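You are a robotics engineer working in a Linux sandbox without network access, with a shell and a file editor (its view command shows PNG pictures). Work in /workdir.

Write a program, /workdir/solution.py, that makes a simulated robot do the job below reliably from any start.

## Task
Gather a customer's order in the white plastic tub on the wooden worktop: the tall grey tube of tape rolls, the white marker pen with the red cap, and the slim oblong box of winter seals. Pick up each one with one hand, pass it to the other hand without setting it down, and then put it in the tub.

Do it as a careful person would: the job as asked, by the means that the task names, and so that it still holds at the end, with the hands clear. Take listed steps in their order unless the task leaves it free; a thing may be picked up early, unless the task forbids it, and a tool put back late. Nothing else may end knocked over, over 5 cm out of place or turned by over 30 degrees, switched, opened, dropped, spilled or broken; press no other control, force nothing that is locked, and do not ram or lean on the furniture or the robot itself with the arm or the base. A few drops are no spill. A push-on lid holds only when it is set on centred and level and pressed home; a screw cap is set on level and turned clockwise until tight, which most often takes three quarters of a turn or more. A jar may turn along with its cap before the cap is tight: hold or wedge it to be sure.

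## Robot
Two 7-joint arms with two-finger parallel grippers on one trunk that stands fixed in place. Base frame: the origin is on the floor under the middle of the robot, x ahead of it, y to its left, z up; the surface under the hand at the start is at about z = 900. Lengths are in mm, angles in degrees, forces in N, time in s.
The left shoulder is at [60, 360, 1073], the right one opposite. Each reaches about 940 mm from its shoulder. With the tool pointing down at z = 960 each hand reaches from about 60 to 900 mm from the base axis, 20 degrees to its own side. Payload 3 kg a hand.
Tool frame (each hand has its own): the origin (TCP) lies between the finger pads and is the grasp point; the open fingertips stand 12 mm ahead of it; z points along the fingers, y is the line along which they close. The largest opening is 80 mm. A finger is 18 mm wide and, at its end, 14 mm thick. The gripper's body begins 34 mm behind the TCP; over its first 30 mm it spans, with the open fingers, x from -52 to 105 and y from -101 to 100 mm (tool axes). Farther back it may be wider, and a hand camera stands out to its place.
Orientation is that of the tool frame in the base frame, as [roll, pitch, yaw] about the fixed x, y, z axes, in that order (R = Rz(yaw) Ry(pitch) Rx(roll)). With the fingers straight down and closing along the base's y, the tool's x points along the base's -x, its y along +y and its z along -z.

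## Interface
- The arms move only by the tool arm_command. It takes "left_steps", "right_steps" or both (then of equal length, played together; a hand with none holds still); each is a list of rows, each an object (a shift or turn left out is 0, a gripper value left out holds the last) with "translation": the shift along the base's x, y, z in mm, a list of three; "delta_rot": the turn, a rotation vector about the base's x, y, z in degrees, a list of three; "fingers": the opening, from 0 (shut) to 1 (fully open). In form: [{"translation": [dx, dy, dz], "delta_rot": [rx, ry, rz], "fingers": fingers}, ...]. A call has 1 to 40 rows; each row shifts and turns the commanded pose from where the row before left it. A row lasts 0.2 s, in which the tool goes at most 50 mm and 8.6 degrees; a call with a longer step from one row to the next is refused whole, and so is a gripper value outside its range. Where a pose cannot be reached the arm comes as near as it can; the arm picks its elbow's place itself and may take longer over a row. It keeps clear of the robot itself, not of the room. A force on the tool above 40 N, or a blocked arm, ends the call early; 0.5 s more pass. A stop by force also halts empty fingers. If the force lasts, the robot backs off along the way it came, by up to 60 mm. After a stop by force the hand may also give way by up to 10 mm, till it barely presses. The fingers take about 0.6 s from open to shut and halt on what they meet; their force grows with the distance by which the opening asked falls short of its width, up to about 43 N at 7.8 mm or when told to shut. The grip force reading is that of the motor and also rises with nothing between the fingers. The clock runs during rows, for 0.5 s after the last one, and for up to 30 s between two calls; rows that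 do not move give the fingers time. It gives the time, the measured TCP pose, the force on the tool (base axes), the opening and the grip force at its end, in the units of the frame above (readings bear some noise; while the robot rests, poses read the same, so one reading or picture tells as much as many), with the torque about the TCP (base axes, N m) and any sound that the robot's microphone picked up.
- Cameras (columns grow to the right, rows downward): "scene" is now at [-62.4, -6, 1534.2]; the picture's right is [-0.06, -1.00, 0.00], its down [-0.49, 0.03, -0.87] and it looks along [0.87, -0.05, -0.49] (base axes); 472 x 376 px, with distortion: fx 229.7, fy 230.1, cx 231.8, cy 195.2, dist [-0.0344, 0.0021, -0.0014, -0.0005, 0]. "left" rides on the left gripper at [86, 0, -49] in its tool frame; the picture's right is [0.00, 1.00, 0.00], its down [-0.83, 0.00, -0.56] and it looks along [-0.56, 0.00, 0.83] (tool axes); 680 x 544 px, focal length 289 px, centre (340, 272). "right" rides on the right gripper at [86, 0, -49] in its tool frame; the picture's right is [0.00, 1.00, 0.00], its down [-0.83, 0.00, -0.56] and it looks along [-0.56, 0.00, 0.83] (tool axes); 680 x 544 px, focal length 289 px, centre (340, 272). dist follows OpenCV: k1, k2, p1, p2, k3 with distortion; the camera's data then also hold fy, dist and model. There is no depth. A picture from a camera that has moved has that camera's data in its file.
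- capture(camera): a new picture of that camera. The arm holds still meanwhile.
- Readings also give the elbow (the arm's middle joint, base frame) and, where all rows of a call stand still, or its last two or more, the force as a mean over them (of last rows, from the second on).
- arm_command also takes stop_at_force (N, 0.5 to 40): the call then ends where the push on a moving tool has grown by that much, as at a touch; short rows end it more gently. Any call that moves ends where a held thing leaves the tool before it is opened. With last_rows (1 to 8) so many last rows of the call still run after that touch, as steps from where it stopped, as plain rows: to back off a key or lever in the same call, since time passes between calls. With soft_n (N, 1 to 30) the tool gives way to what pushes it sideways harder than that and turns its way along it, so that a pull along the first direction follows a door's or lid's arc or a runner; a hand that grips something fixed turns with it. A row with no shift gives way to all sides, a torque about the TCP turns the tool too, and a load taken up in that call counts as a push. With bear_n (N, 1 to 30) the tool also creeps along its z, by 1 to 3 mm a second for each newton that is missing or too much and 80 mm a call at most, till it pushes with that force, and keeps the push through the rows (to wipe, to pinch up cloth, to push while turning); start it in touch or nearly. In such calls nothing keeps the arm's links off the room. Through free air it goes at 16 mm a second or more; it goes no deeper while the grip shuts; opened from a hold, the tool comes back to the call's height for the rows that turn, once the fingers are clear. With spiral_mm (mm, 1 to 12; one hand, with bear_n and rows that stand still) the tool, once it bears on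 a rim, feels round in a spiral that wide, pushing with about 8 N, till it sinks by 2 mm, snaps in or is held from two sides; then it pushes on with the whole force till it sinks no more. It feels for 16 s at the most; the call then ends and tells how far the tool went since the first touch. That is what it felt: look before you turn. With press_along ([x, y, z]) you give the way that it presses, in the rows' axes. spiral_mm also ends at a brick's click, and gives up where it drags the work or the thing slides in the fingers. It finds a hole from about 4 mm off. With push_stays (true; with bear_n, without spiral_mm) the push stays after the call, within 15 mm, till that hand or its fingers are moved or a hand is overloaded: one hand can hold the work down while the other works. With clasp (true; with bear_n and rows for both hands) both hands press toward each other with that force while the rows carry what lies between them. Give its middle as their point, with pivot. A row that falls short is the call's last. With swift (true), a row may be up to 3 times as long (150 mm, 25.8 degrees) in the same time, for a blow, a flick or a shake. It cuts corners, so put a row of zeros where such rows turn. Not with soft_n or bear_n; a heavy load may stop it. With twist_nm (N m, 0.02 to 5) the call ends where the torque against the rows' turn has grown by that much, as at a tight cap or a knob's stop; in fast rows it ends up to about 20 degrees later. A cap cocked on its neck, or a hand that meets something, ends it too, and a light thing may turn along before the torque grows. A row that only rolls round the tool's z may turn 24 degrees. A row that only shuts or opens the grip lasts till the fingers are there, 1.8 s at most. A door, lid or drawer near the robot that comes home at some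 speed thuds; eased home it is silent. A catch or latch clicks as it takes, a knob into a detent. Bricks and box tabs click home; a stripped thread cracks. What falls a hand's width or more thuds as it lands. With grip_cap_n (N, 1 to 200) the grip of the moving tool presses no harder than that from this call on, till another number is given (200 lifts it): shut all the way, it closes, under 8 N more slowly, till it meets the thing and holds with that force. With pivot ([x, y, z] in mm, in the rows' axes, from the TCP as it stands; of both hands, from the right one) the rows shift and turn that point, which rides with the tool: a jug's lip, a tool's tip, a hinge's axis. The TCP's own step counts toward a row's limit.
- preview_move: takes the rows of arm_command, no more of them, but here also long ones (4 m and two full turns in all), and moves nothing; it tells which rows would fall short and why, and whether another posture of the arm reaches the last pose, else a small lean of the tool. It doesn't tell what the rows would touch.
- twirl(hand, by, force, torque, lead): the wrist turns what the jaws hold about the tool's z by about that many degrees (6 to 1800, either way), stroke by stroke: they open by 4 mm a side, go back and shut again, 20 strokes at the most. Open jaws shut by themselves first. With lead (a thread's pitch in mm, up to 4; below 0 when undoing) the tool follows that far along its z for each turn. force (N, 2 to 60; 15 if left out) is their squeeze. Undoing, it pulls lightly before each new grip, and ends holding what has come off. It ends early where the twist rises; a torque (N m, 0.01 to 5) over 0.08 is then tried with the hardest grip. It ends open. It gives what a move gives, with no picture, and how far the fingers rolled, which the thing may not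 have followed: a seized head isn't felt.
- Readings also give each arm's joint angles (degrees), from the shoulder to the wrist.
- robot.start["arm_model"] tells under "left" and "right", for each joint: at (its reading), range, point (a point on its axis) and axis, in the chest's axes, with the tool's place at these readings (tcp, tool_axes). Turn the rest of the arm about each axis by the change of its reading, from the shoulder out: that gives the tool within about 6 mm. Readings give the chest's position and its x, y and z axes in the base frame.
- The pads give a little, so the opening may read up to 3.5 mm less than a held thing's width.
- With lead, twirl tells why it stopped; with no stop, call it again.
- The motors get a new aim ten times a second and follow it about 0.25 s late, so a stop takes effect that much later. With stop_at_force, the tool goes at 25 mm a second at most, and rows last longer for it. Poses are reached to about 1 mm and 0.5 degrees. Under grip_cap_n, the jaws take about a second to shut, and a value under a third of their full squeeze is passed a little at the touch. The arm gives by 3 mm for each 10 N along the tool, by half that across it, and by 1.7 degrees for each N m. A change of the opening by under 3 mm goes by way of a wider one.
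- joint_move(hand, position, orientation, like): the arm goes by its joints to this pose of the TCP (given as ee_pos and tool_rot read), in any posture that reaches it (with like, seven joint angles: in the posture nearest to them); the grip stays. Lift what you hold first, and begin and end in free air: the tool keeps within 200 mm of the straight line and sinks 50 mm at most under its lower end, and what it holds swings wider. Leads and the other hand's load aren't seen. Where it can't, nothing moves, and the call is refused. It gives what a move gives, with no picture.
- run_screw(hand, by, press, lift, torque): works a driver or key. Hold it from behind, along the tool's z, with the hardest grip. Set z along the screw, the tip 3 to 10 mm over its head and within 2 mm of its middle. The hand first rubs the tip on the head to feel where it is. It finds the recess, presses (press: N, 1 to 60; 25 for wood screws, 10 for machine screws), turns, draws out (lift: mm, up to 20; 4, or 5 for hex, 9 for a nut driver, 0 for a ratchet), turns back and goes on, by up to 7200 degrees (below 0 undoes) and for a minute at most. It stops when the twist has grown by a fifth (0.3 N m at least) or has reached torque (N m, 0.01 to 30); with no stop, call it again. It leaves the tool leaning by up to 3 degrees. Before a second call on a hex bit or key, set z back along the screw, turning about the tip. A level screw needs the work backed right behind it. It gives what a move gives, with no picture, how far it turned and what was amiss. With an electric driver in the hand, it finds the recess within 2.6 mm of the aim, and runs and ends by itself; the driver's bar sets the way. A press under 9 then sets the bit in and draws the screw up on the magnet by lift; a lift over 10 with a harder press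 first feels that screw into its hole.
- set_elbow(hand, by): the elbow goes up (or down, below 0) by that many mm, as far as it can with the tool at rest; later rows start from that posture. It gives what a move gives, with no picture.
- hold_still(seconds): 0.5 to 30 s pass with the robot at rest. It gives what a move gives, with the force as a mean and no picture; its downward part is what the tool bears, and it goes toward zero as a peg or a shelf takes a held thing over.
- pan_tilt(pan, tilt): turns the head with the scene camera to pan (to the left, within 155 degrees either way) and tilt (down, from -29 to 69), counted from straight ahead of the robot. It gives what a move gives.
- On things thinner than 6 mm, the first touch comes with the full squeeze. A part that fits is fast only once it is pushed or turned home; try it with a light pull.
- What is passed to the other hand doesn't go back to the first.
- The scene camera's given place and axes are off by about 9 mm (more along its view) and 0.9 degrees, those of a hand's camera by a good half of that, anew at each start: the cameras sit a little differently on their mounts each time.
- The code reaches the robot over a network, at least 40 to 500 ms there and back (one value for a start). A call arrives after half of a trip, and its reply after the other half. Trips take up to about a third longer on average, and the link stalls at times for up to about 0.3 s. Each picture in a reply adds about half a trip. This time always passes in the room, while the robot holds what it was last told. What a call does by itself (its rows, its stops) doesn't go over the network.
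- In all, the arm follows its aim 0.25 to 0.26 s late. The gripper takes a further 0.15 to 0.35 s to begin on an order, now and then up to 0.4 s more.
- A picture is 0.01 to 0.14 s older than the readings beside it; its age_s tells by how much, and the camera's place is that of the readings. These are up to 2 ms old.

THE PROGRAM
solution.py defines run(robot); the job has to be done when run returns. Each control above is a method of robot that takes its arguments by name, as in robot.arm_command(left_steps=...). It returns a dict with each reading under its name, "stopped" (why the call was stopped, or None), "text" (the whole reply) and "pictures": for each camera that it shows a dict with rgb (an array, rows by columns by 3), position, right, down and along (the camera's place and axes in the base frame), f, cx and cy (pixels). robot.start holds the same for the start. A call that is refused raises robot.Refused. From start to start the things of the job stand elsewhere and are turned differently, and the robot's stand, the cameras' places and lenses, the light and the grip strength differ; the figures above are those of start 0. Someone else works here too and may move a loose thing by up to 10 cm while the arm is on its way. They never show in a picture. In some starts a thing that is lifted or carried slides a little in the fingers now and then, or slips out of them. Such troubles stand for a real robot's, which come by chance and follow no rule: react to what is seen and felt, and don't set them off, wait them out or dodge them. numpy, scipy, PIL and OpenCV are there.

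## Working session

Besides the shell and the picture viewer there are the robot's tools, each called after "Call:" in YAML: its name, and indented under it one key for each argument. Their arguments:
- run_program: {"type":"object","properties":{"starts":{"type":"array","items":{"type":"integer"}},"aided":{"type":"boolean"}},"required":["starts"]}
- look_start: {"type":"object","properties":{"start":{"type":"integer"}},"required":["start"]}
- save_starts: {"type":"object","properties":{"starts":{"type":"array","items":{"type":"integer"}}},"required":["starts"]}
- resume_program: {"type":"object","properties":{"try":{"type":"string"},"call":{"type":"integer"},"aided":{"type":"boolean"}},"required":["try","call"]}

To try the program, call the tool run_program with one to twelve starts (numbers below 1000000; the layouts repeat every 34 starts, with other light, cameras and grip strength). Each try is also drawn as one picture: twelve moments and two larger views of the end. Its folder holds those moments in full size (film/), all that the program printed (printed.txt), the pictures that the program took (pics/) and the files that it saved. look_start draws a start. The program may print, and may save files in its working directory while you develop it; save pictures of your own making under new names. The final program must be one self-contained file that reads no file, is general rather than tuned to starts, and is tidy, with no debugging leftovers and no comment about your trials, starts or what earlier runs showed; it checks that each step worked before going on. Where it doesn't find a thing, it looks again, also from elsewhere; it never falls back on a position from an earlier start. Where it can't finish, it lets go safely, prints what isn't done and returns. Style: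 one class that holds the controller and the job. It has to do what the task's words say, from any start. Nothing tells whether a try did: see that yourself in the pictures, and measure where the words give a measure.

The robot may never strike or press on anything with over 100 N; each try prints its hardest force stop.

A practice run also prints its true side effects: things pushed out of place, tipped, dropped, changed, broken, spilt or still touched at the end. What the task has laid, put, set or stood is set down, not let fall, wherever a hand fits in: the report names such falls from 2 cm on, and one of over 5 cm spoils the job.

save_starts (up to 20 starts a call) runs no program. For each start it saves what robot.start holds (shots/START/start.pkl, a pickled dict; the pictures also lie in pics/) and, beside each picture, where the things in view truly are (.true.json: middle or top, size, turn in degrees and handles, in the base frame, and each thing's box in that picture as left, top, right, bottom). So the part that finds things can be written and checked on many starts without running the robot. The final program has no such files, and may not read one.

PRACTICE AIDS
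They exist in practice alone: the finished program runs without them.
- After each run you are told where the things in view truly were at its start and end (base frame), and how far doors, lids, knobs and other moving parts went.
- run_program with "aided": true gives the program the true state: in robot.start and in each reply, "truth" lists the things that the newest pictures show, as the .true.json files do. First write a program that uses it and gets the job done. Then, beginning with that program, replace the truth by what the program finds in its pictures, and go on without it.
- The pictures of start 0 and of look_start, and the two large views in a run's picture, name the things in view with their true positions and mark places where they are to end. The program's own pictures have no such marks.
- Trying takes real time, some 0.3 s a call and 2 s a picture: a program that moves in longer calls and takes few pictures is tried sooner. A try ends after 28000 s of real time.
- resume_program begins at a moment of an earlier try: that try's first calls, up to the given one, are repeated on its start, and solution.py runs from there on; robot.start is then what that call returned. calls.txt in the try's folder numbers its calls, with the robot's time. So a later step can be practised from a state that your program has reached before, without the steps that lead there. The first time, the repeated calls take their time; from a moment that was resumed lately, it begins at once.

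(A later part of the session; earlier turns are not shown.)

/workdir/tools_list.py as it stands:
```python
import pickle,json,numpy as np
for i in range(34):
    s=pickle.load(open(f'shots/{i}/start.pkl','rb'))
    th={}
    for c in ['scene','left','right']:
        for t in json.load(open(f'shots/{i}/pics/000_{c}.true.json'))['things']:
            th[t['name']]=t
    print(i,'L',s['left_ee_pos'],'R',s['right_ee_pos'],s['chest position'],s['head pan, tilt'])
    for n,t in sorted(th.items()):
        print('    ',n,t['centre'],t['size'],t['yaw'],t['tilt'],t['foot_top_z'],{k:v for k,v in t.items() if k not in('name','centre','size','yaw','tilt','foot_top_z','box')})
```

View /workdir/pics/m0.png

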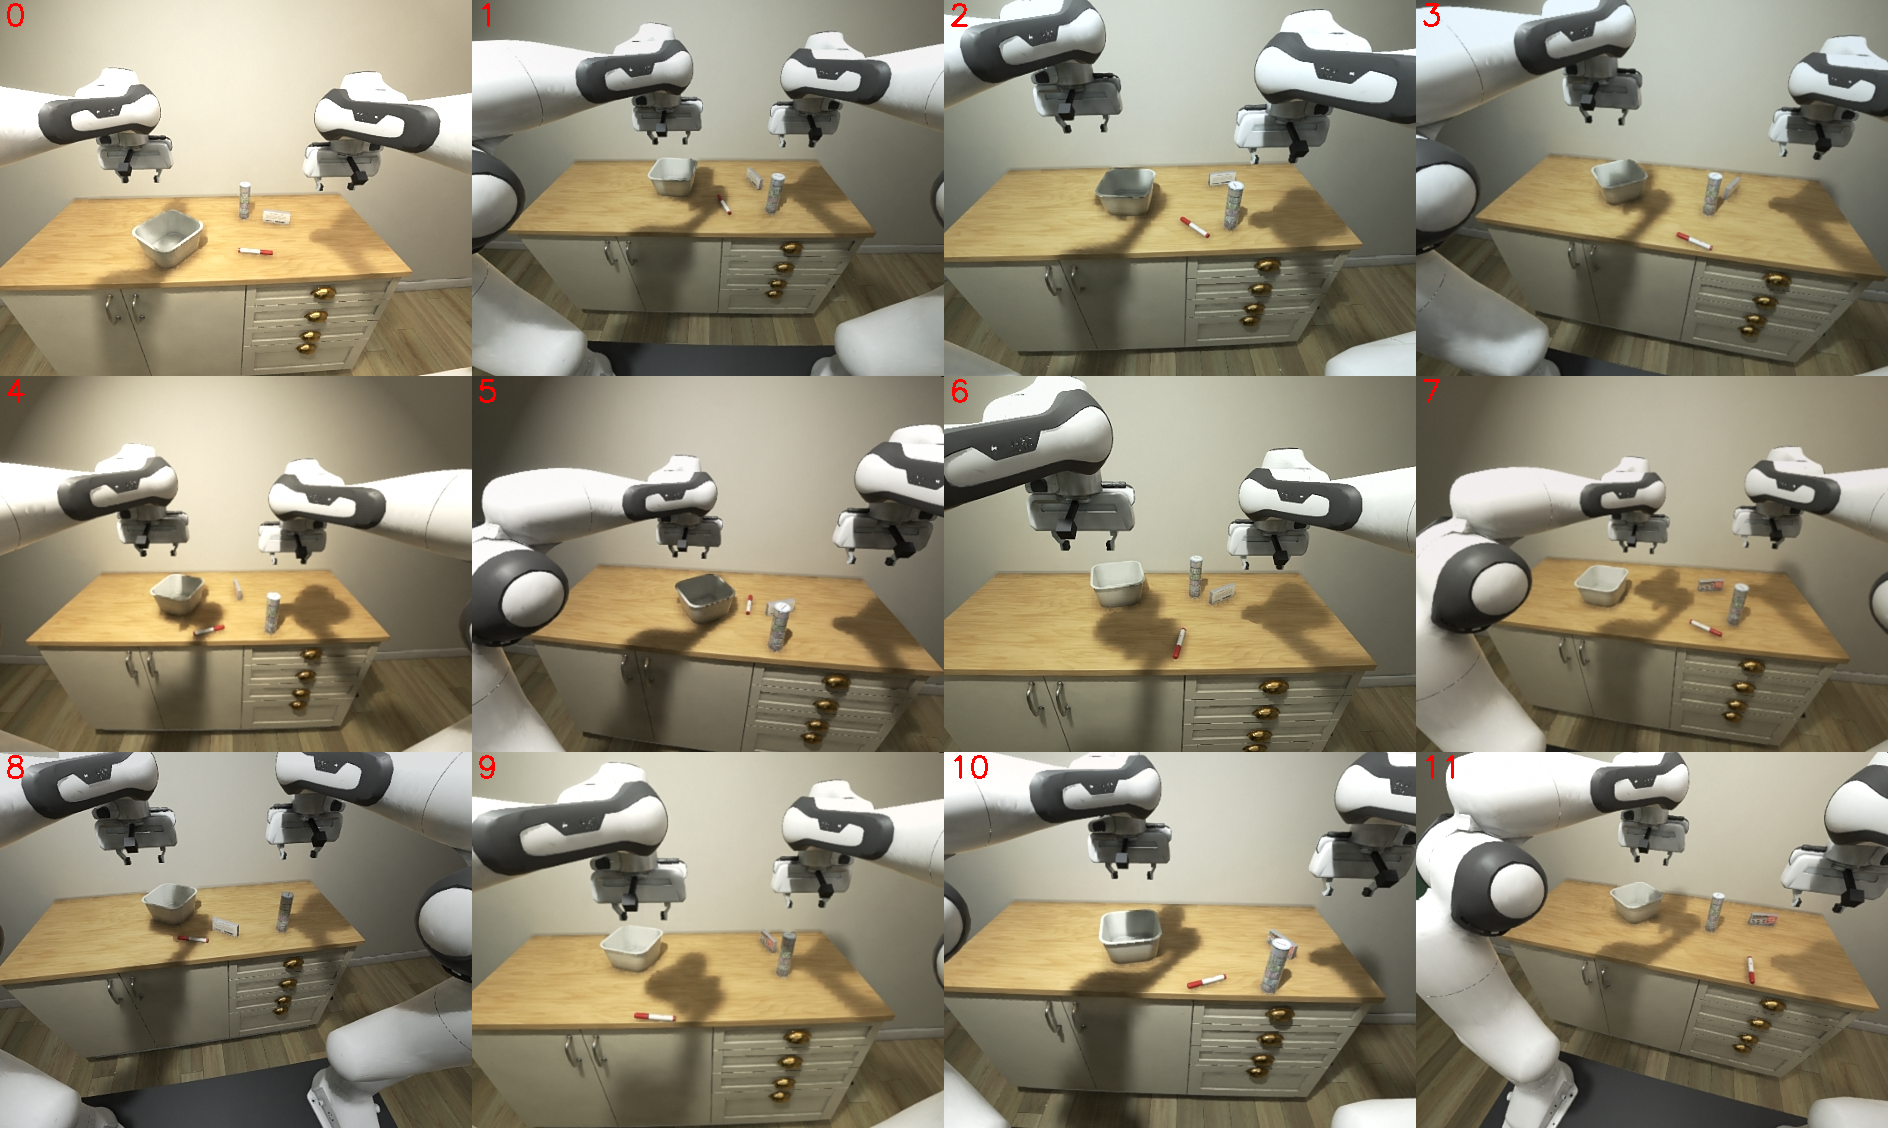

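```bash
cd /workdir; python3 -c "
import pickle,cv2,numpy as np
for k in range(2):
    ims=[]
    for i in range(k*9+1,k*9+10):
        s=pickle.load(open(f'shots/{i}/start.pkl','rb'))
        im=s['pictures']['right']['rgb'][:,:,::-1].copy()
        cv2.putText(im,str(i),(5,25),0,1,(0,0,255),2)
        ims.append(im)
    cv2.imwrite(f'pics/r{k}.png',np.vstack([np.hstack(ims[r*3:r*3+3]) for r in range(3)]))
for i in range(34):
    s=pickle.load(open(f'shots/{i}/start.pkl','rb'))
    print(i,[(c,p['rgb'].shape[:2],p['f'],p['cx'],p['cy'],p.get('dist')) for c,p in s['pictures'].items()])
"
```

```text
0 [('scene', (376, 472), 229.7, 231.8, 195.2, array([-0.0344,  0.0021, -0.0014, -0.0005,  0.    ])), ('right', (544, 680), 288.8, 340.0, 272.0, None), ('left', (544, 680), 288.8, 340.0, 272.0, None)]
1 [('scene', (376, 472), 211.5, 231.8, 195.2, array([-0.0344,  0.0021, -0.0014, -0.0005,  0.    ])), ('right', (544, 680), 288.8, 340.0, 272.0, None), ('left', (544, 680), 288.8, 340.0, 272.0, None)]
2 [('scene', (376, 472), 246.4, 231.8, 195.2, array([-0.0344,  0.0021, -0.0014, -0.0005,  0.    ])), ('right', (544, 680), 288.8, 340.0, 272.0, None), ('left', (544, 680), 288.8, 340.0, 272.0, None)]
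3 [('scene', (376, 472), 236.5, 231.8, 195.2, array([-0.0344,  0.0021, -0.0014, -0.0005,  0.    ])), ('right', (544, 680), 288.8, 340.0, 272.0, None), ('left', (544, 680), 288.8, 340.0, 272.0, None)]
4 [('scene', (376, 472), 205.6, 231.8, 195.2, array([-0.0344,  0.0021, -0.0014, -0.0005,  0.    ])), ('right', (544, 680), 288.8, 340.0, 272.0, None), ('left', (544, 680), 288.8, 340.0, 272.0, None)]
5 [('scene', (376, 472), 232.7, 231.8, 195.2, array([-0.0344,  0.0021, -0.0014, -0.0005,  0.    ])), ('right', (544, 680), 288.8, 340.0, 272.0, None), ('left', (544, 680), 288.8, 340.0, 272.0, None)]
6 [('scene', (376, 472), 264.4, 231.8, 195.2, array([-0.0344,  0.0021, -0.0014, -0.0005,  0.    ])), ('right', (544, 680), 288.8, 340.0, 272.0, None), ('left', (544, 680), 288.8, 340.0, 272.0, None)]
7 [('scene', (376, 472), 213.1, 231.8, 195.2, array([-0.0344,  0.0021, -0.0014, -0.0005,  0.    ])), ('right', (544, 680), 288.8, 340.0, 272.0, None), ('left', (544, 680), 288.8, 340.0, 272.0, None)]
8 [('scene', (376, 472), 220.3, 231.8, 195.2, array([-0.0344,  0.0021, -0.0014, -0.0005,  0.    ])), ('right', (544, 680), 288.8, 340.0, 272.0, None), ('left', (544, 680), 288.8, 340.0, 272.0, None)]
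9 [('scene', (376, 472), 255.0, 231.8, 195.2, array([-0.0344,  0.0021, -0.0014, -0.0005,  0.    ])), ('right', (544, 680), 288.8, 340.0, 272.0, None), ('left', (544, 680), 288.8, 340.0, 272.0, None)]
10 [('scene', (376, 472), 259.1, 231.8, 195.2, array([-0.0344,  0.0021, -0.0014, -0.0005,  0.    ])), ('right', (544, 680), 288.8, 340.0, 272.0, None), ('left', (544, 680), 288.8, 340.0, 272.0, None)]
11 [('scene', (376, 472), 216.5, 231.8, 195.2, array([-0.0344,  0.0021, -0.0014, -0.0005,  0.    ])), ('right', (544, 680), 288.8, 340.0, 272.0, None), ('left', (544, 680), 288.8, 340.0, 272.0, None)]
12 [('scene', (376, 472), 216.4, 231.8, 195.2, array([-0.0344,  0.0021, -0.0014, -0.0005,  0.    ])), ('right', (544, 680), 288.8, 340.0, 272.0, None), ('left', (544, 680), 288.8, 340.0, 272.0, None)]
13 [('scene', (376, 472), 207.5, 231.8, 195.2, array([-0.0344,  0.0021, -0.0014, -0.0005,  0.    ])), ('right', (544, 680), 288.8, 340.0, 272.0, None), ('left', (544, 680), 288.8, 340.0, 272.0, None)]
14 [('scene', (376, 472), 216.2, 231.8, 195.2, array([-0.0344,  0.0021, -0.0014, -0.0005,  0.    ])), ('right', (544, 680), 288.8, 340.0, 272.0, None), ('left', (544, 680), 288.8, 340.0, 272.0, None)]
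15 [('scene', (376, 472), 208.9, 231.8, 195.2, array([-0.0344,  0.0021, -0.0014, -0.0005,  0.    ])), ('right', (544, 680), 288.8, 340.0, 272.0, None), ('left', (544, 680), 288.8, 340.0, 272.0, None)]
16 [('scene', (376, 472), 227.7, 231.8, 195.2, array([-0.0344,  0.0021, -0.0014, -0.0005,  0.    ])), ('right', (544, 680), 288.8, 340.0, 272.0, None), ('left', (544, 680), 288.8, 340.0, 272.0, None)]
17 [('scene', (376, 472), 259.4, 231.8, 195.2, array([-0.0344,  0.0021, -0.0014, -0.0005,  0.    ])), ('right', (544, 680), 288.8, 340.0, 272.0, None), ('left', (544, 680), 288.8, 340.0, 272.0, None)]
18 [('scene', (376, 472), 235.0, 231.8, 195.2, array([-0.0344,  0.0021, -0.0014, -0.0005,  0.    ])), ('right', (544, 680), 288.8, 340.0, 272.0, None), ('left', (544, 680), 288.8, 340.0, 272.0, None)]
19 [('scene', (376, 472), 221.8, 231.8, 195.2, array([-0.0344,  0.0021, -0.0014, -0.0005,  0.    ])), ('right', (544, 680), 288.8, 340.0, 272.0, None), ('left', (544, 680), 288.8, 340.0, 272.0, None)]
20 [('scene', (376, 472), 245.5, 231.8, 195.2, array([-0.0344,  0.0021, -0.0014, -0.0005,  0.    ])), ('right', (544, 680), 288.8, 340.0, 272.0, None), ('left', (544, 680), 288.8, 340.0, 272.0, None)]
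21 [('scene', (376, 472), 239.4, 231.8, 195.2, array([-0.0344,  0.0021, -0.0014, -0.0005,  0.    ])), ('right', (544, 680), 288.8, 340.0, 272.0, None), ('left', (544, 680), 288.8, 340.0, 272.0, None)]
22 [('scene', (376, 472), 236.4, 231.8, 195.2, array([-0.0344,  0.0021, -0.0014, -0.0005,  0.    ])), ('right', (544, 680), 288.8, 340.0, 272.0, None), ('left', (544, 680), 288.8, 340.0, 272.0, None)]
23 [('scene', (376, 472), 231.1, 231.8, 195.2, array([-0.0344,  0.0021, -0.0014, -0.0005,  0.    ])), ('right', (544, 680), 288.8, 340.0, 272.0, None), ('left', (544, 680), 288.8, 340.0, 272.0, None)]
24 [('scene', (376, 472), 231.5, 231.8, 195.2, array([-0.0344,  0.0021, -0.0014, -0.0005,  0.    ])), ('right', (544, 680), 288.8, 340.0, 272.0, None), ('left', (544, 680), 288.8, 340.0, 272.0, None)]
25 [('scene', (376, 472), 259.7, 231.8, 195.2, array([-0.0344,  0.0021, -0.0014, -0.0005,  0.    ])), ('right', (544, 680), 288.8, 340.0, 272.0, None), ('left', (544, 680), 288.8, 340.0, 272.0, None)]
26 [('scene', (376, 472), 255.5, 231.8, 195.2, array([-0.0344,  0.0021, -0.0014, -0.0005,  0.    ])), ('right', (544, 680), 288.8, 340.0, 272.0, None), ('left', (544, 680), 288.8, 340.0, 272.0, None)]
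27 [('scene', (376, 472), 224.0, 231.8, 195.2, array([-0.0344,  0.0021, -0.0014, -0.0005,  0.    ])), ('right', (544, 680), 288.8, 340.0, 272.0, None), ('left', (544, 680), 288.8, 340.0, 272.0, None)]
28 [('scene', (376, 472), 247.1, 231.8, 195.2, array([-0.0344,  0.0021, -0.0014, -0.0005,  0.    ])), ('right', (544, 680), 288.8, 340.0, 272.0, None), ('left', (544, 680), 288.8, 340.0, 272.0, None)]
29 [('scene', (376, 472), 230.2, 231.8, 195.2, array([-0.0344,  0.0021, -0.0014, -0.0005,  0.    ])), ('right', (544, 680), 288.8, 340.0, 272.0, None), ('left', (544, 680), 288.8, 340.0, 272.0, None)]
30 [('scene', (376, 472), 231.5, 231.8, 195.2, array([-0.0344,  0.0021, -0.0014, -0.0005,  0.    ])), ('right', (544, 680), 288.8, 340.0, 272.0, None), ('left', (544, 680), 288.8, 340.0, 272.0, None)]
31 [('scene', (376, 472), 221.8, 231.8, 195.2, array([-0.0344,  0.0021, -0.0014, -0.0005,  0.    ])), ('right', (544, 680), 288.8, 340.0, 272.0, None), ('left', (544, 680), 288.8, 340.0, 272.0, None)]
32 [('scene', (376, 472), 266.0, 231.8, 195.2, array([-0.0344,  0.0021, -0.0014, -0.0005,  0.    ])), ('right', (544, 680), 288.8, 340.0, 272.0, None), ('left', (544, 680), 288.8, 340.0, 272.0, None)]
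33 [('scene', (376, 472), 204.1, 231.8, 195.2, array([-0.0344,  0.0021, -0.0014, -0.0005,  0.    ])), ('right', (544, 680), 288.8, 340.0, 272.0, None), ('left', (544, 680), 288.8, 340.0, 272.0, None)]
```

View /workdir/pics/r0.png

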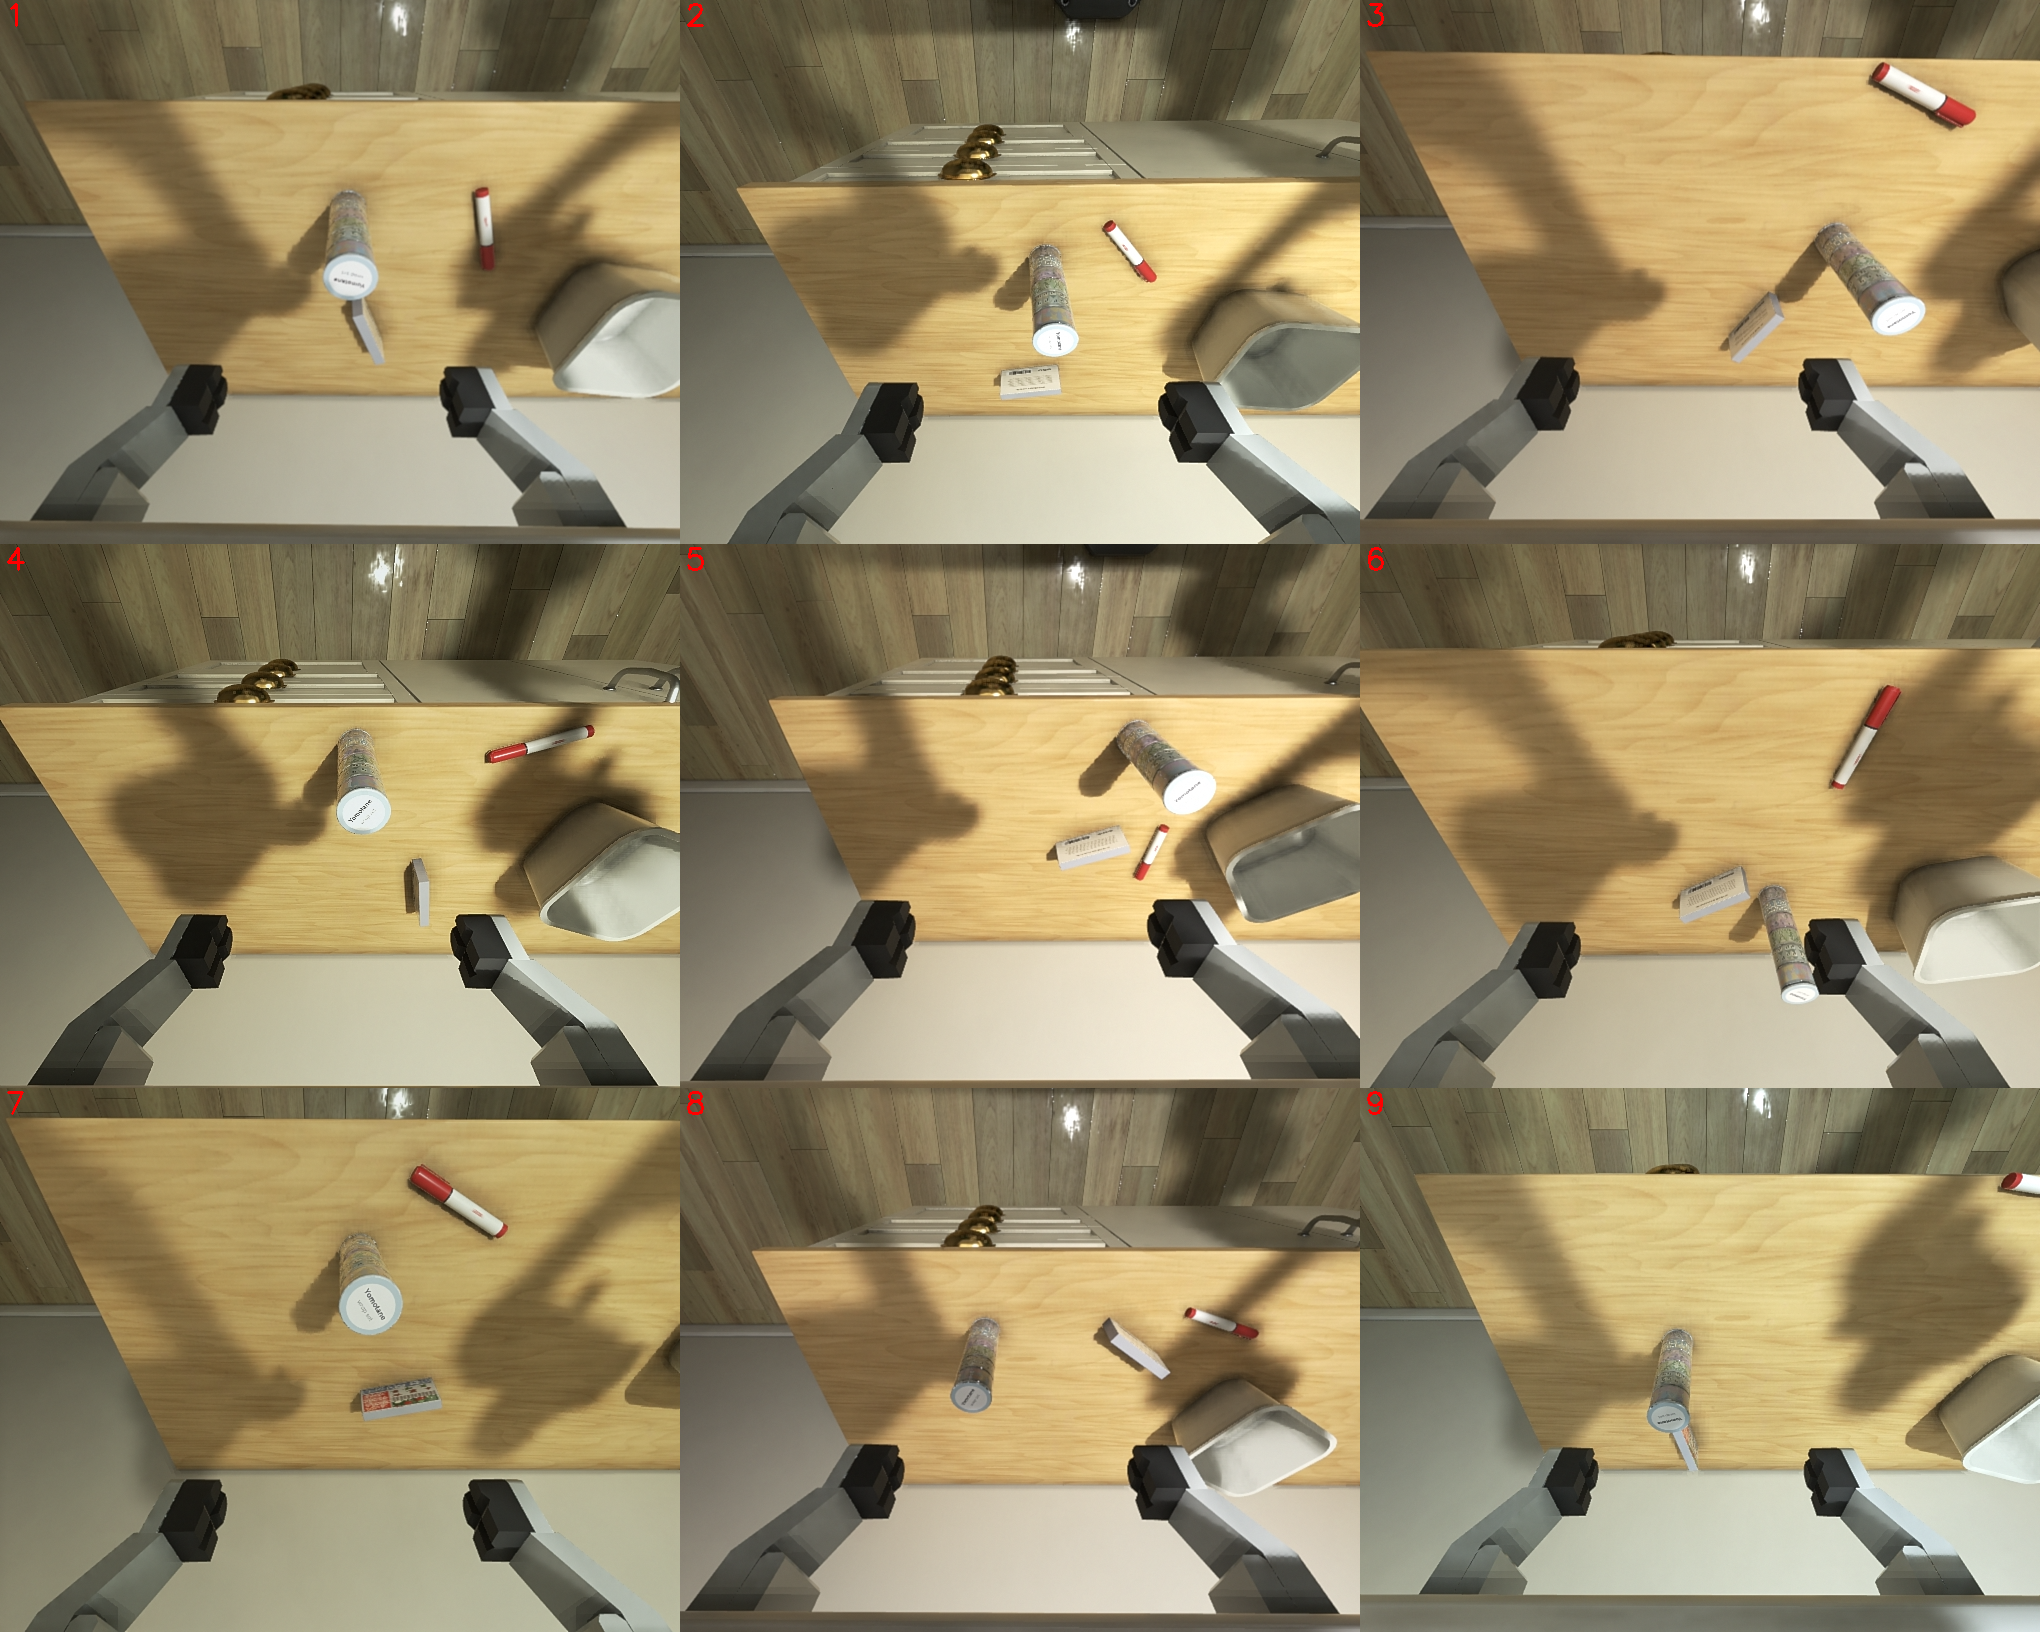

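```bash
cd /workdir; mkdir -p dev
cat > solution.py <<'E'
import numpy as np, pickle, time
from scipy.spatial.transform import Rotation as Rot

def run(robot):
    st=robot.start
    print(st.get('truth'))
    cur={h:(np.array(st[h+'_ee_pos']),Rot.from_euler('xyz',st[h+'_tool_rot'],degrees=True)) for h in('left','right')}
    def rows(h,p,R,f=None):
        p0,R0=cur[h]; d=np.array(p)-p0; rv=(R*R0.inv()).as_rotvec(degrees=True)
        n=int(max(np.linalg.norm(d)/45,np.linalg.norm(rv)/8,0))+1
        r={'translation':(d/n).tolist(),'delta_rot':(rv/n).tolist()}
        if f is not None: r['fingers']=f
        return [r]*n
    def go(h,p,R,f=None,**k):
        t=time.time()
        rr=rows(h,p,R,f)
        pv=robot.preview_move(**{h+'_steps':rr})
        print('PREVIEW',{k:v for k,v in pv.items() if k!='pictures'})
        r=robot.arm_command(**{h+'_steps':rr},**k)
        cur[h]=(np.array(r[h+'_ee_pos']),Rot.from_euler('xyz',r[h+'_tool_rot'],degrees=True))
        print('GO',h,p,'->',r[h+'_ee_pos'],r[h+'_tool_rot'],r[h+'_joint angles'],r['stopped'],list(r.get('pictures',{})),r['time'],time.time()-t)
        return r
    def fr(z,x):
        z=np.array(z,float);z/=np.linalg.norm(z);x=np.array(x,float);x-=z*(x@z);x/=np.linalg.norm(x)
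        return Rot.from_matrix(np.c_[x,np.cross(z,x),z])
    def cap(c):
        t=time.time();r=robot.capture(camera=c);print('CAP',c,list(r.keys()),r['text'][:100],time.time()-t);return r
    r=go('left',[700,187,1130],fr([-.56,0,-.83],[-1,0,0])); print(r['text'])
    cap('left')
    go('left',[650,187,1080],fr([0,0,-1],[-1,0,0])); cap('left')
    go('left',[600,150,1200],fr([0,0,-1],[0,-1,0]))
    go('left',[600,100,1200],fr([0,-1,0],[0,0,1]))
    go('right',[600,-200,1150],fr([0,0,-1],[-1,0,0])); cap('left')
    go('right',[600,-200,1150],fr([0,0,-1],[0,1,0])); cap('left'); cap('scene')
    go('right',[600,-100,1200],fr([0,1,0],[0,0,1])); cap('left')
    go('right',[600,40,1200],fr([0,1,0],[0,0,1]),f=0.3); cap('left'); cap('scene')
    pv=robot.preview_move(right_steps=[{'translation':[0,10,0]}]*8); print(pv['text'])
    pv=robot.preview_move(right_steps=[{'translation':[500,0,0]}]); print(pv['text'])
    pv=robot.preview_move(right_steps=[{'translation':[0,-100,0]},{'delta_rot':[0,170,0]},{'delta_rot':[0,170,0]}]); print(pv['text'])
E
cat > dev/chroma.py <<'E'
import pickle,cv2,numpy as np
ims=[]
for i in [2,5,8,9]:
    s=pickle.load(open(f'shots/{i}/start.pkl','rb'))
    rgb=s['pictures']['right']['rgb'].astype(np.float32)
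    rgb=cv2.GaussianBlur(rgb,(0,0),0.8)
    L=np.log(rgb+4)
    yb=(L[...,0]+L[...,1])/2-L[...,2]; rg=L[...,0]-L[...,1]
    a=np.clip(yb*255/1.0,0,255).astype(np.uint8)
    c=cv2.applyColorMap(a,cv2.COLORMAP_TURBO)
    ims.append(np.vstack([s['pictures']['right']['rgb'][130:450,230:680,::-1],c[130:450,230:680]]))
cv2.imwrite('pics/c.png',np.hstack(ims))
E
python3 dev/chroma.py
```

```text
(no output)
```

View /workdir/pics/c.png

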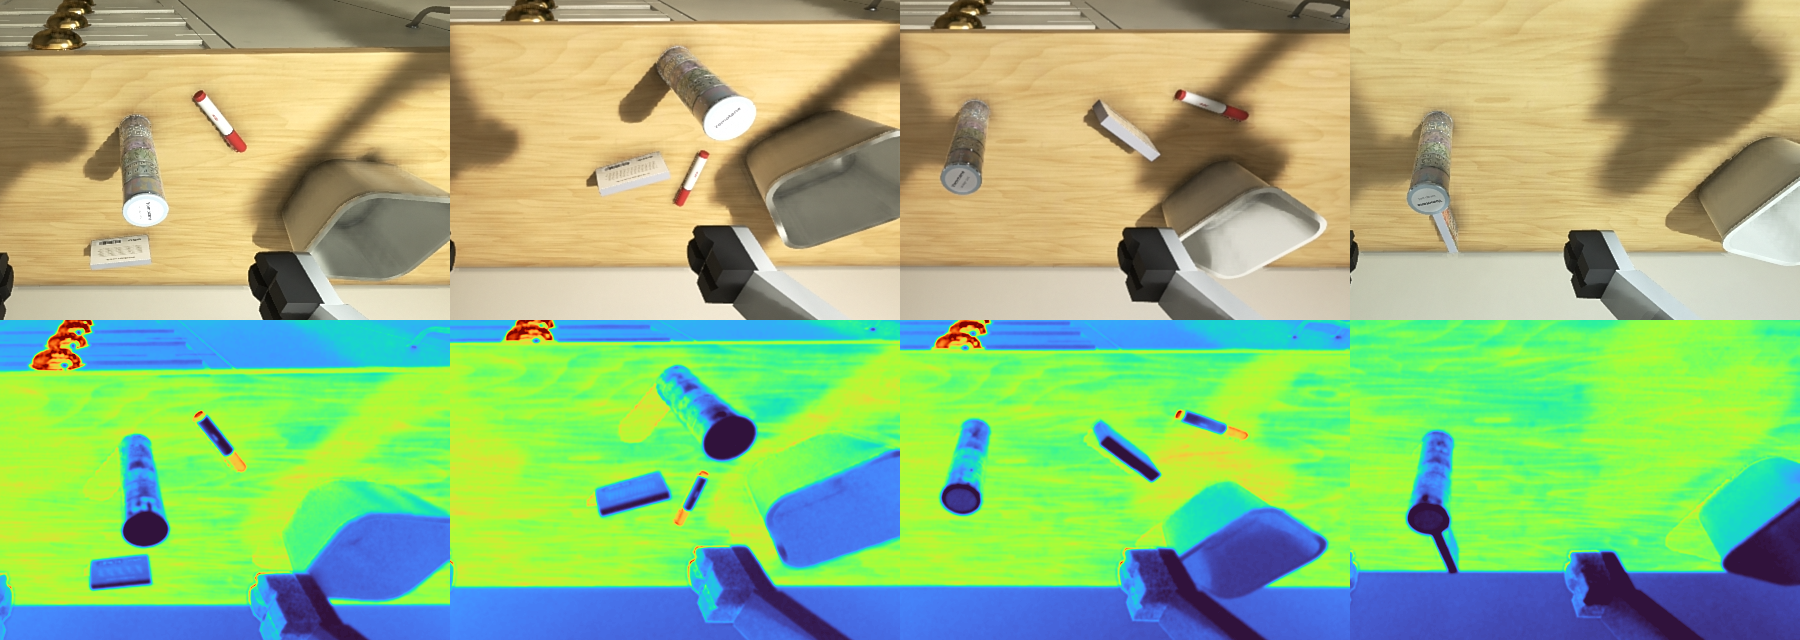

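Call:
run_program:
  starts: [0]
  aided: true

```text
start 0: the program ran to its end; ended at 22 s after 27 calls; force stops 0; side effects: none; picture: runs/003_start0/film.png
truly, at the start (base frame, mm): tape tube middle [885.0, -125.0, 989.0], turned -17.0 degrees; white tub middle [659.0, 187.0, 955.0], turned -40.0 degrees; marker pen middle [627.0, -145.0, 909.0], turned -100.0 degrees; half-size winter seal box middle [832.0, -271.0, 930.0], turned 74.0 degrees
truly, at the end (base frame, mm): tape tube middle [885.0, -125.0, 989.0], turned -17.0 degrees; white tub middle [659.0, 187.0, 955.0], turned -40.0 degrees; marker pen middle [627.0, -145.0, 909.0], turned -100.0 degrees; half-size winter seal box middle [832.0, -271.0, 930.0], turned 74.0 degrees
truly, parts that move: top drawer slides from 0 (shut) to 475 (open) mm: 0 at the start, 0 to 0 on the way, 0 at the end
text', 'taken', 'truth', 'pictures'] taken 1.0593502521514893
PREVIEW {'stopped': None, 'text': 'every row is in reach', 'every row is in reach': '', 'truth': [{'name': 'tape tube', 'centre': [885.0, -125.0, 989.0], 'size': [52.0, 52.0, 178.0], 'yaw': -17.0, 'tilt': 0, 'foot_top_z': [900.0, 1078.0]}, {'name': 'white tub', 'centre': [659.0, 187.0, 955.0], 'size': [200.0, 200.0, 110.0], 'yaw': -40.0, 'tilt': 0, 'foot_top_z': [900.0, 1010.0]}, {'name': 'marker pen', 'centre': [627.0, -145.0, 909.0], 'size': [135.0, 20.0, 18.0], 'yaw': -100.0, 'tilt': 0, 'foot_top_z': [900.0, 918.0]}, {'name': 'half-size winter seal box', 'centre': [832.0, -271.0, 930.0], 'size': [125.0, 18.0, 60.0], 'yaw': 74.0, 'tilt': 0, 'foot_top_z': [900.0, 960.0]}, {'name': 'top drawer', 'centre': [725.0, -400.0, 779.0], 'handles': [[494.0, -400.0, 795.0]], 'moves': 'slides', 'axis': [-1.0, 0.0, 0.0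], 'now': 0.0, 'shut_open': [0.0, 475.0]}]}
GO right [600, -100, 1200] -> [600.6, -100.9, 1201.6] [63.7, -89.6, -154.0] [4.2, 3.2, 2.2, 119.2, 93.7, 84.3, 57.1] None [] 19.8 4.719750642776489
CAP left ['stopped', 'text', 'taken', 'truth', 'pictures'] taken 1.4992811679840088
PREVIEW {'stopped': None, 'text': 'every row is in reach', 'every row is in reach': '', 'truth': [{'name': 'tape tube', 'centre': [885.0, -125.0, 989.0], 'size': [52.0, 52.0, 178.0], 'yaw': -17.0, 'tilt': 0, 'foot_top_z': [900.0, 1078.0]}, {'name': 'white tub', 'centre': [659.0, 187.0, 955.0], 'size': [200.0, 200.0, 110.0], 'yaw': -40.0, 'tilt': 0, 'foot_top_z': [900.0, 1010.0]}, {'name': 'marker pen', 'centre': [627.0, -145.0, 909.0], 'size': [135.0, 20.0, 18.0], 'yaw': -100.0, 'tilt': 0, 'foot_top_z': [900.0, 918.0]}, {'name': 'half-size winter seal box', 'centre': [832.0, -271.0, 930.0], 'size': [125.0, 18.0, 60.0], 'yaw': 74.0, 'tilt': 0, 'foot_top_z': [900.0, 960.0]}]}
GO right [600, 40, 1200] -> [598.4, 39.8, 1198.9] [56.1, -89.7, -145.7] [12.9, 9.3, 10.2, 111.6, 100.8, 69.9, 56.8] None [] 21.6 2.814168930053711
CAP left ['stopped', 'text', 'taken', 'truth', 'pictures'] taken 1.745530366897583
CAP scene ['stopped', 'text', 'taken', 'truth', 'pictures'] taken 1.2040581703186035
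every row is in reach
right hand would fall short: row 1 (row 1: the arm is stretched; short by 267.0 mm and 0.0 degrees; no clear posture reaches the last pose from here)
right hand would fall short: row 2, 3 (row 2: joint 7 at its end (1 is at the shoulder); short by 0.0 mm and 108.0 degrees; another posture of the arm reaches the last pose)
```

```bash
cd /workdir; ls runs/003_start0 runs/003_start0/pics runs/003_start0/film; grep -E '^GO' runs/003_start0/printed.txt; sed -n 3,22p runs/003_start0/printed.txt | cut -c1-200; head -5 runs/003_start0/calls.txt | cut -c1-200; python3 -c "
import cv2,glob,numpy as np
f=sorted(glob.glob('runs/003_start0/pics/*left.png'))[1:];print(f)
ims=[cv2.imread(x) for x in f][:6]
cv2.imwrite('pics/a.png',np.vstack([np.hstack(ims[:3]),np.hstack(ims[3:6])]))
"
```

```text
runs/003_start0:
calls.txt
film
film.png
pics
printed.txt
solution.py

runs/003_start0/film:
00_0s.png
01_8s.png
02_8s.png
03_13s.png
04_13s.png
05_16s.png
06_16s.png
07_22s.png
08_22s.png
09_22s.png
10_22s.png
11_22s.png

runs/003_start0/pics:
000_left.json
000_left.png
000_right.json
000_right.png
000_scene.json
000_scene.png
003_left.json
003_left.png
006_left.json
006_left.png
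014_left.json
014_left.png
018_left.json
018_left.png
019_scene.json
019_scene.png
022_left.json
022_left.png
026_left.json
026_left.png
027_scene.json
027_scene.png
GO left [700, 187, 1130] -> [676.1, 192.5, 1155.6] [179.8, -27.1, -179.9] [10.8, 49.7, 6.4, 27.9, 2.9, 128.7, 17.3] None [] 2.1 3.4821951389312744
GO left [650, 187, 1080] -> [651.2, 185.2, 1081.4] [-179.8, -0.1, 180.0] [14.1, 11.4, 2.5, 102.1, -0.3, 66.4, 16.6] None [] 4.2 2.912144184112549
GO left [600, 150, 1200] -> [599.6, 151.2, 1199.8] [-179.9, 0.1, -90.0] [20.1, 2.9, 1.2, 96.0, -0.2, 81.1, 111.3] None [] 7.8 4.406899929046631
GO left [600, 100, 1200] -> [597.7, 99.3, 1199.5] [-108.3, -89.8, -161.6] [12.6, 3.0, -6.1, 119.6, 93.7, 84.6, 57.1] None [] 10.9 5.016785621643066
GO right [600, -200, 1150] -> [599.4, -199.7, 1150.7] [-179.9, -0.1, -180.0] [8.2, 0.3, 8.4, 106.4, -0.1, 73.5, 16.7] None [] 12.7 2.683894634246826
GO right [600, -200, 1150] -> [601.6, -199.5, 1148.1] [-180.0, 0.3, 89.6] [8.4, 0.6, 8.2, 106.4, -0.3, 73.2, 107.1] None [] 16.1 4.2336671352386475
GO right [600, -100, 1200] -> [600.6, -100.9, 1201.6] [63.7, -89.6, -154.0] [4.2, 3.2, 2.2, 119.2, 93.7, 84.3, 57.1] None [] 19.8 4.719750642776489
GO right [600, 40, 1200] -> [598.4, 39.8, 1198.9] [56.1, -89.7, -145.7] [12.9, 9.3, 10.2, 111.6, 100.8, 69.9, 56.8] None [] 21.6 2.814168930053711
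GO left [700, 187, 1130] -> [676.1, 192.5, 1155.6] [179.8, -27.1, -179.9] [10.8, 49.7, 6.4, 27.9, 2.9, 128.7, 17.3] None [] 2.1 3.4821951389312744
time: 2.1
left_ee_pos: [676.1, 192.5, 1155.6]
left_tool_rot: [179.8, -27.1, -179.9]
left_ft_force: [1.1, 0.7, -0.1]
left_moment: [-0.04, 0.03, -0.01]
left_finger_gap: 80.2
left_grip_force: 0.0
left_joint angles: [10.8, 49.7, 6.4, 27.9, 2.9, 128.7, 17.3]
left_elbow: [347.6, 295.8, 1217.2]
left hand out of reach, approached as far as the arm can: row 5 (row 5: the arm is stretched; short by 35.0 mm and 7.0 degrees)
right_ee_pos: [514.1, -339.9, 1247.4]
right_tool_rot: [-180.0, 0.0, -180.0]
right_ft_force: [0.4, -0.1, 0.4]
right_moment: [0.01, 0.01, 0.03]
right_finger_gap: 80.0
right_grip_force: 0.1
right_joint angles: [2.7, -18.6, -0.1, 112.5, 0.0, 86.0, 2.6]
right_elbow: [38.9, -363.8, 1399.0]
left joints allow a turn about the tool's z of: [230.0, -100.0]
1 0.1 s preview_move
2 2.1 s arm_command
3 2.3 s capture
4 2.5 s preview_move
5 4.2 s arm_command
['runs/003_start0/pics/003_left.png', 'runs/003_start0/pics/006_left.png', 'runs/003_start0/pics/014_left.png', 'runs/003_start0/pics/018_left.png', 'runs/003_start0/pics/022_left.png', 'runs/003_start0/pics/026_left.png']
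```

View /workdir/pics/a.png

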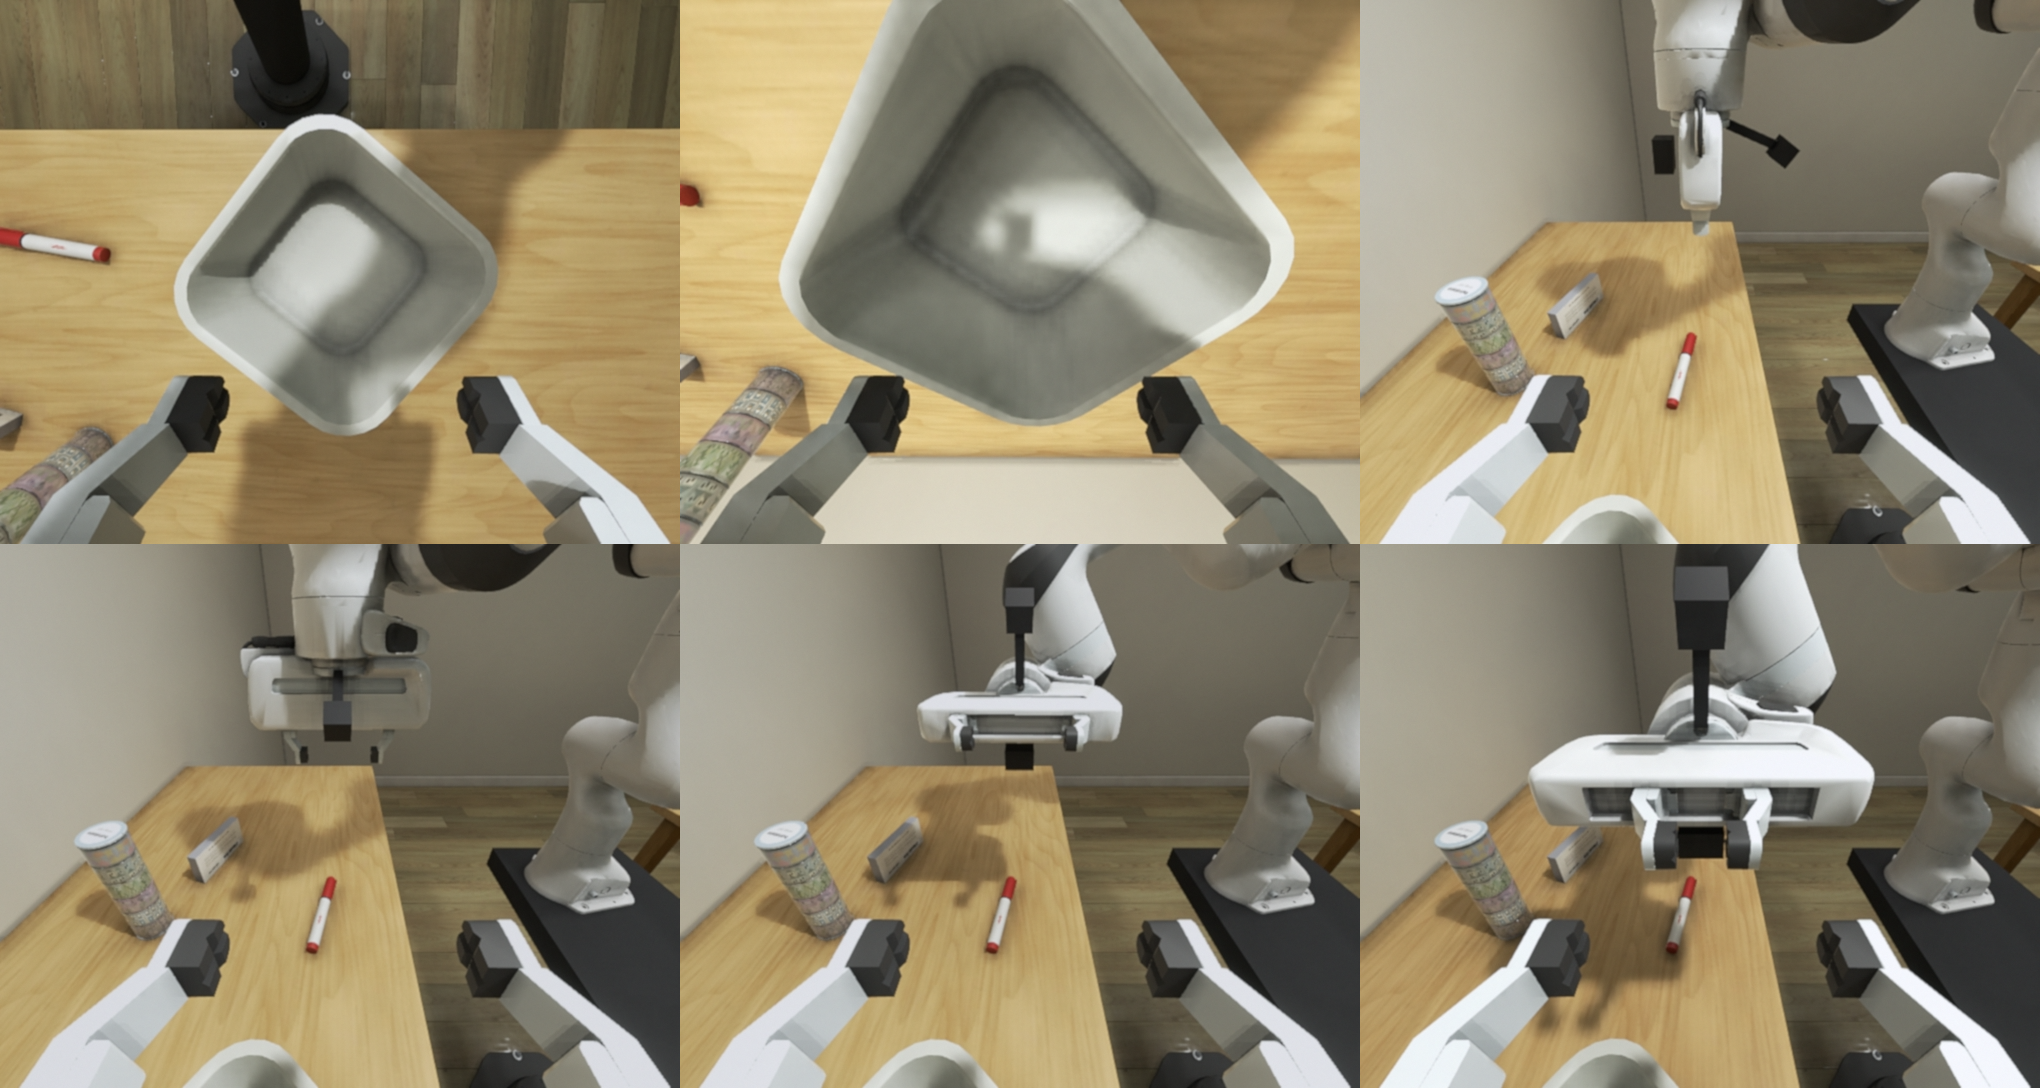

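View /workdir/runs/003_start0/film.png

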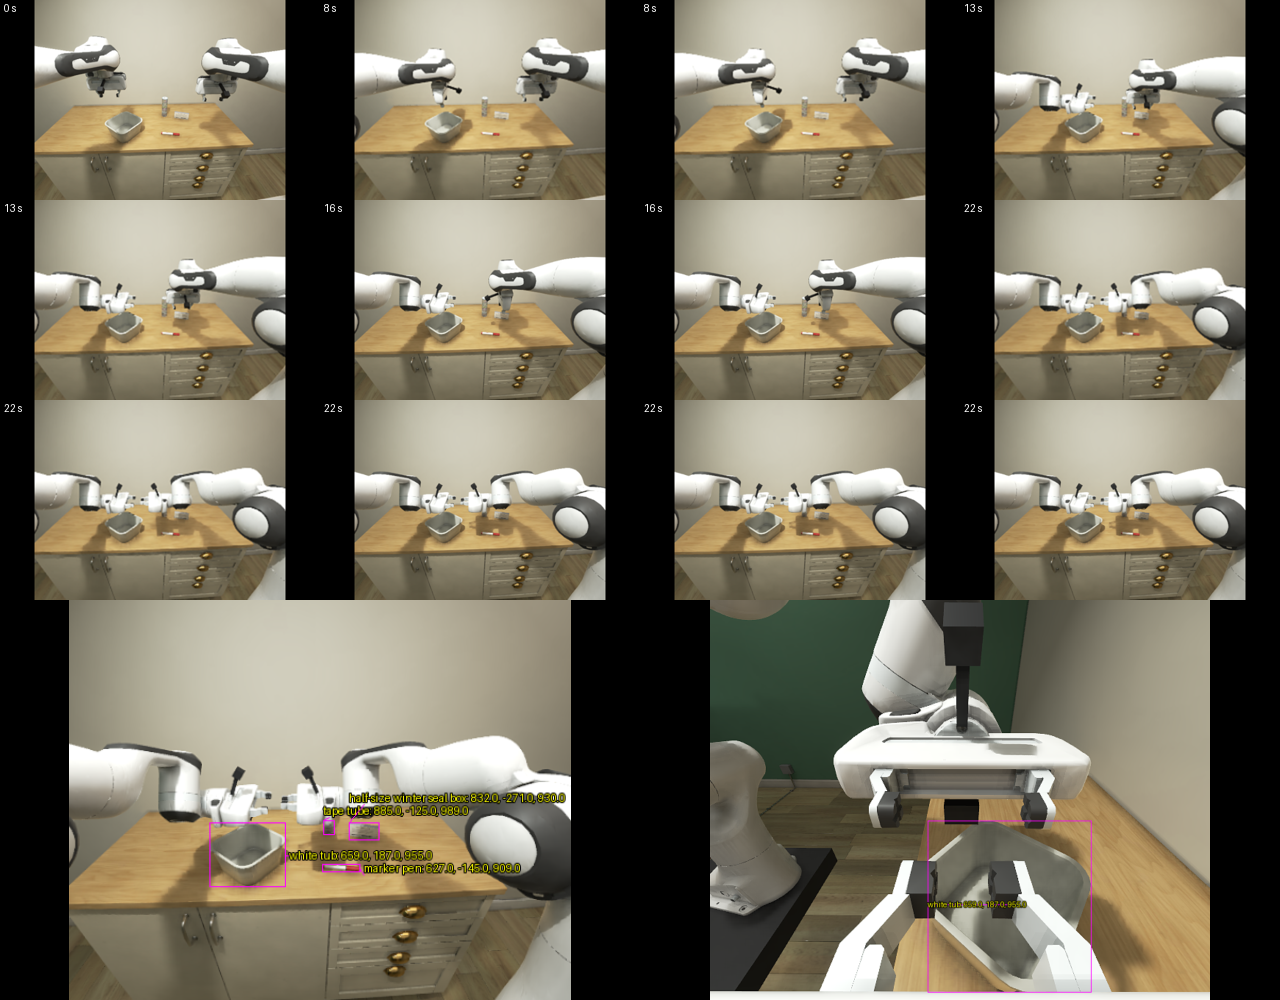

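```bash
cd /workdir
python3 -c "
import pickle,cv2,numpy as np
ims=[]
for i,c in [(0,'left'),(0,'right'),(3,'right'),(7,'right'),(13,'left'),(22,'left')]:
    s=pickle.load(open(f'shots/{i}/start.pkl','rb'))
    im=s['pictures'][c]['rgb'][:,:,::-1]
    a=np.hstack([im[340:544,90:250],im[340:544,430:590]])
    a=(255*(a/255.)**0.7).astype(np.uint8)
    ims.append(cv2.resize(a,None,fx=2,fy=2,interpolation=cv2.INTER_CUBIC))
cv2.imwrite('pics/a.png',np.vstack([np.hstack(ims[:3]),np.hstack(ims[3:6])]))
"
```

```text
(no output)
```

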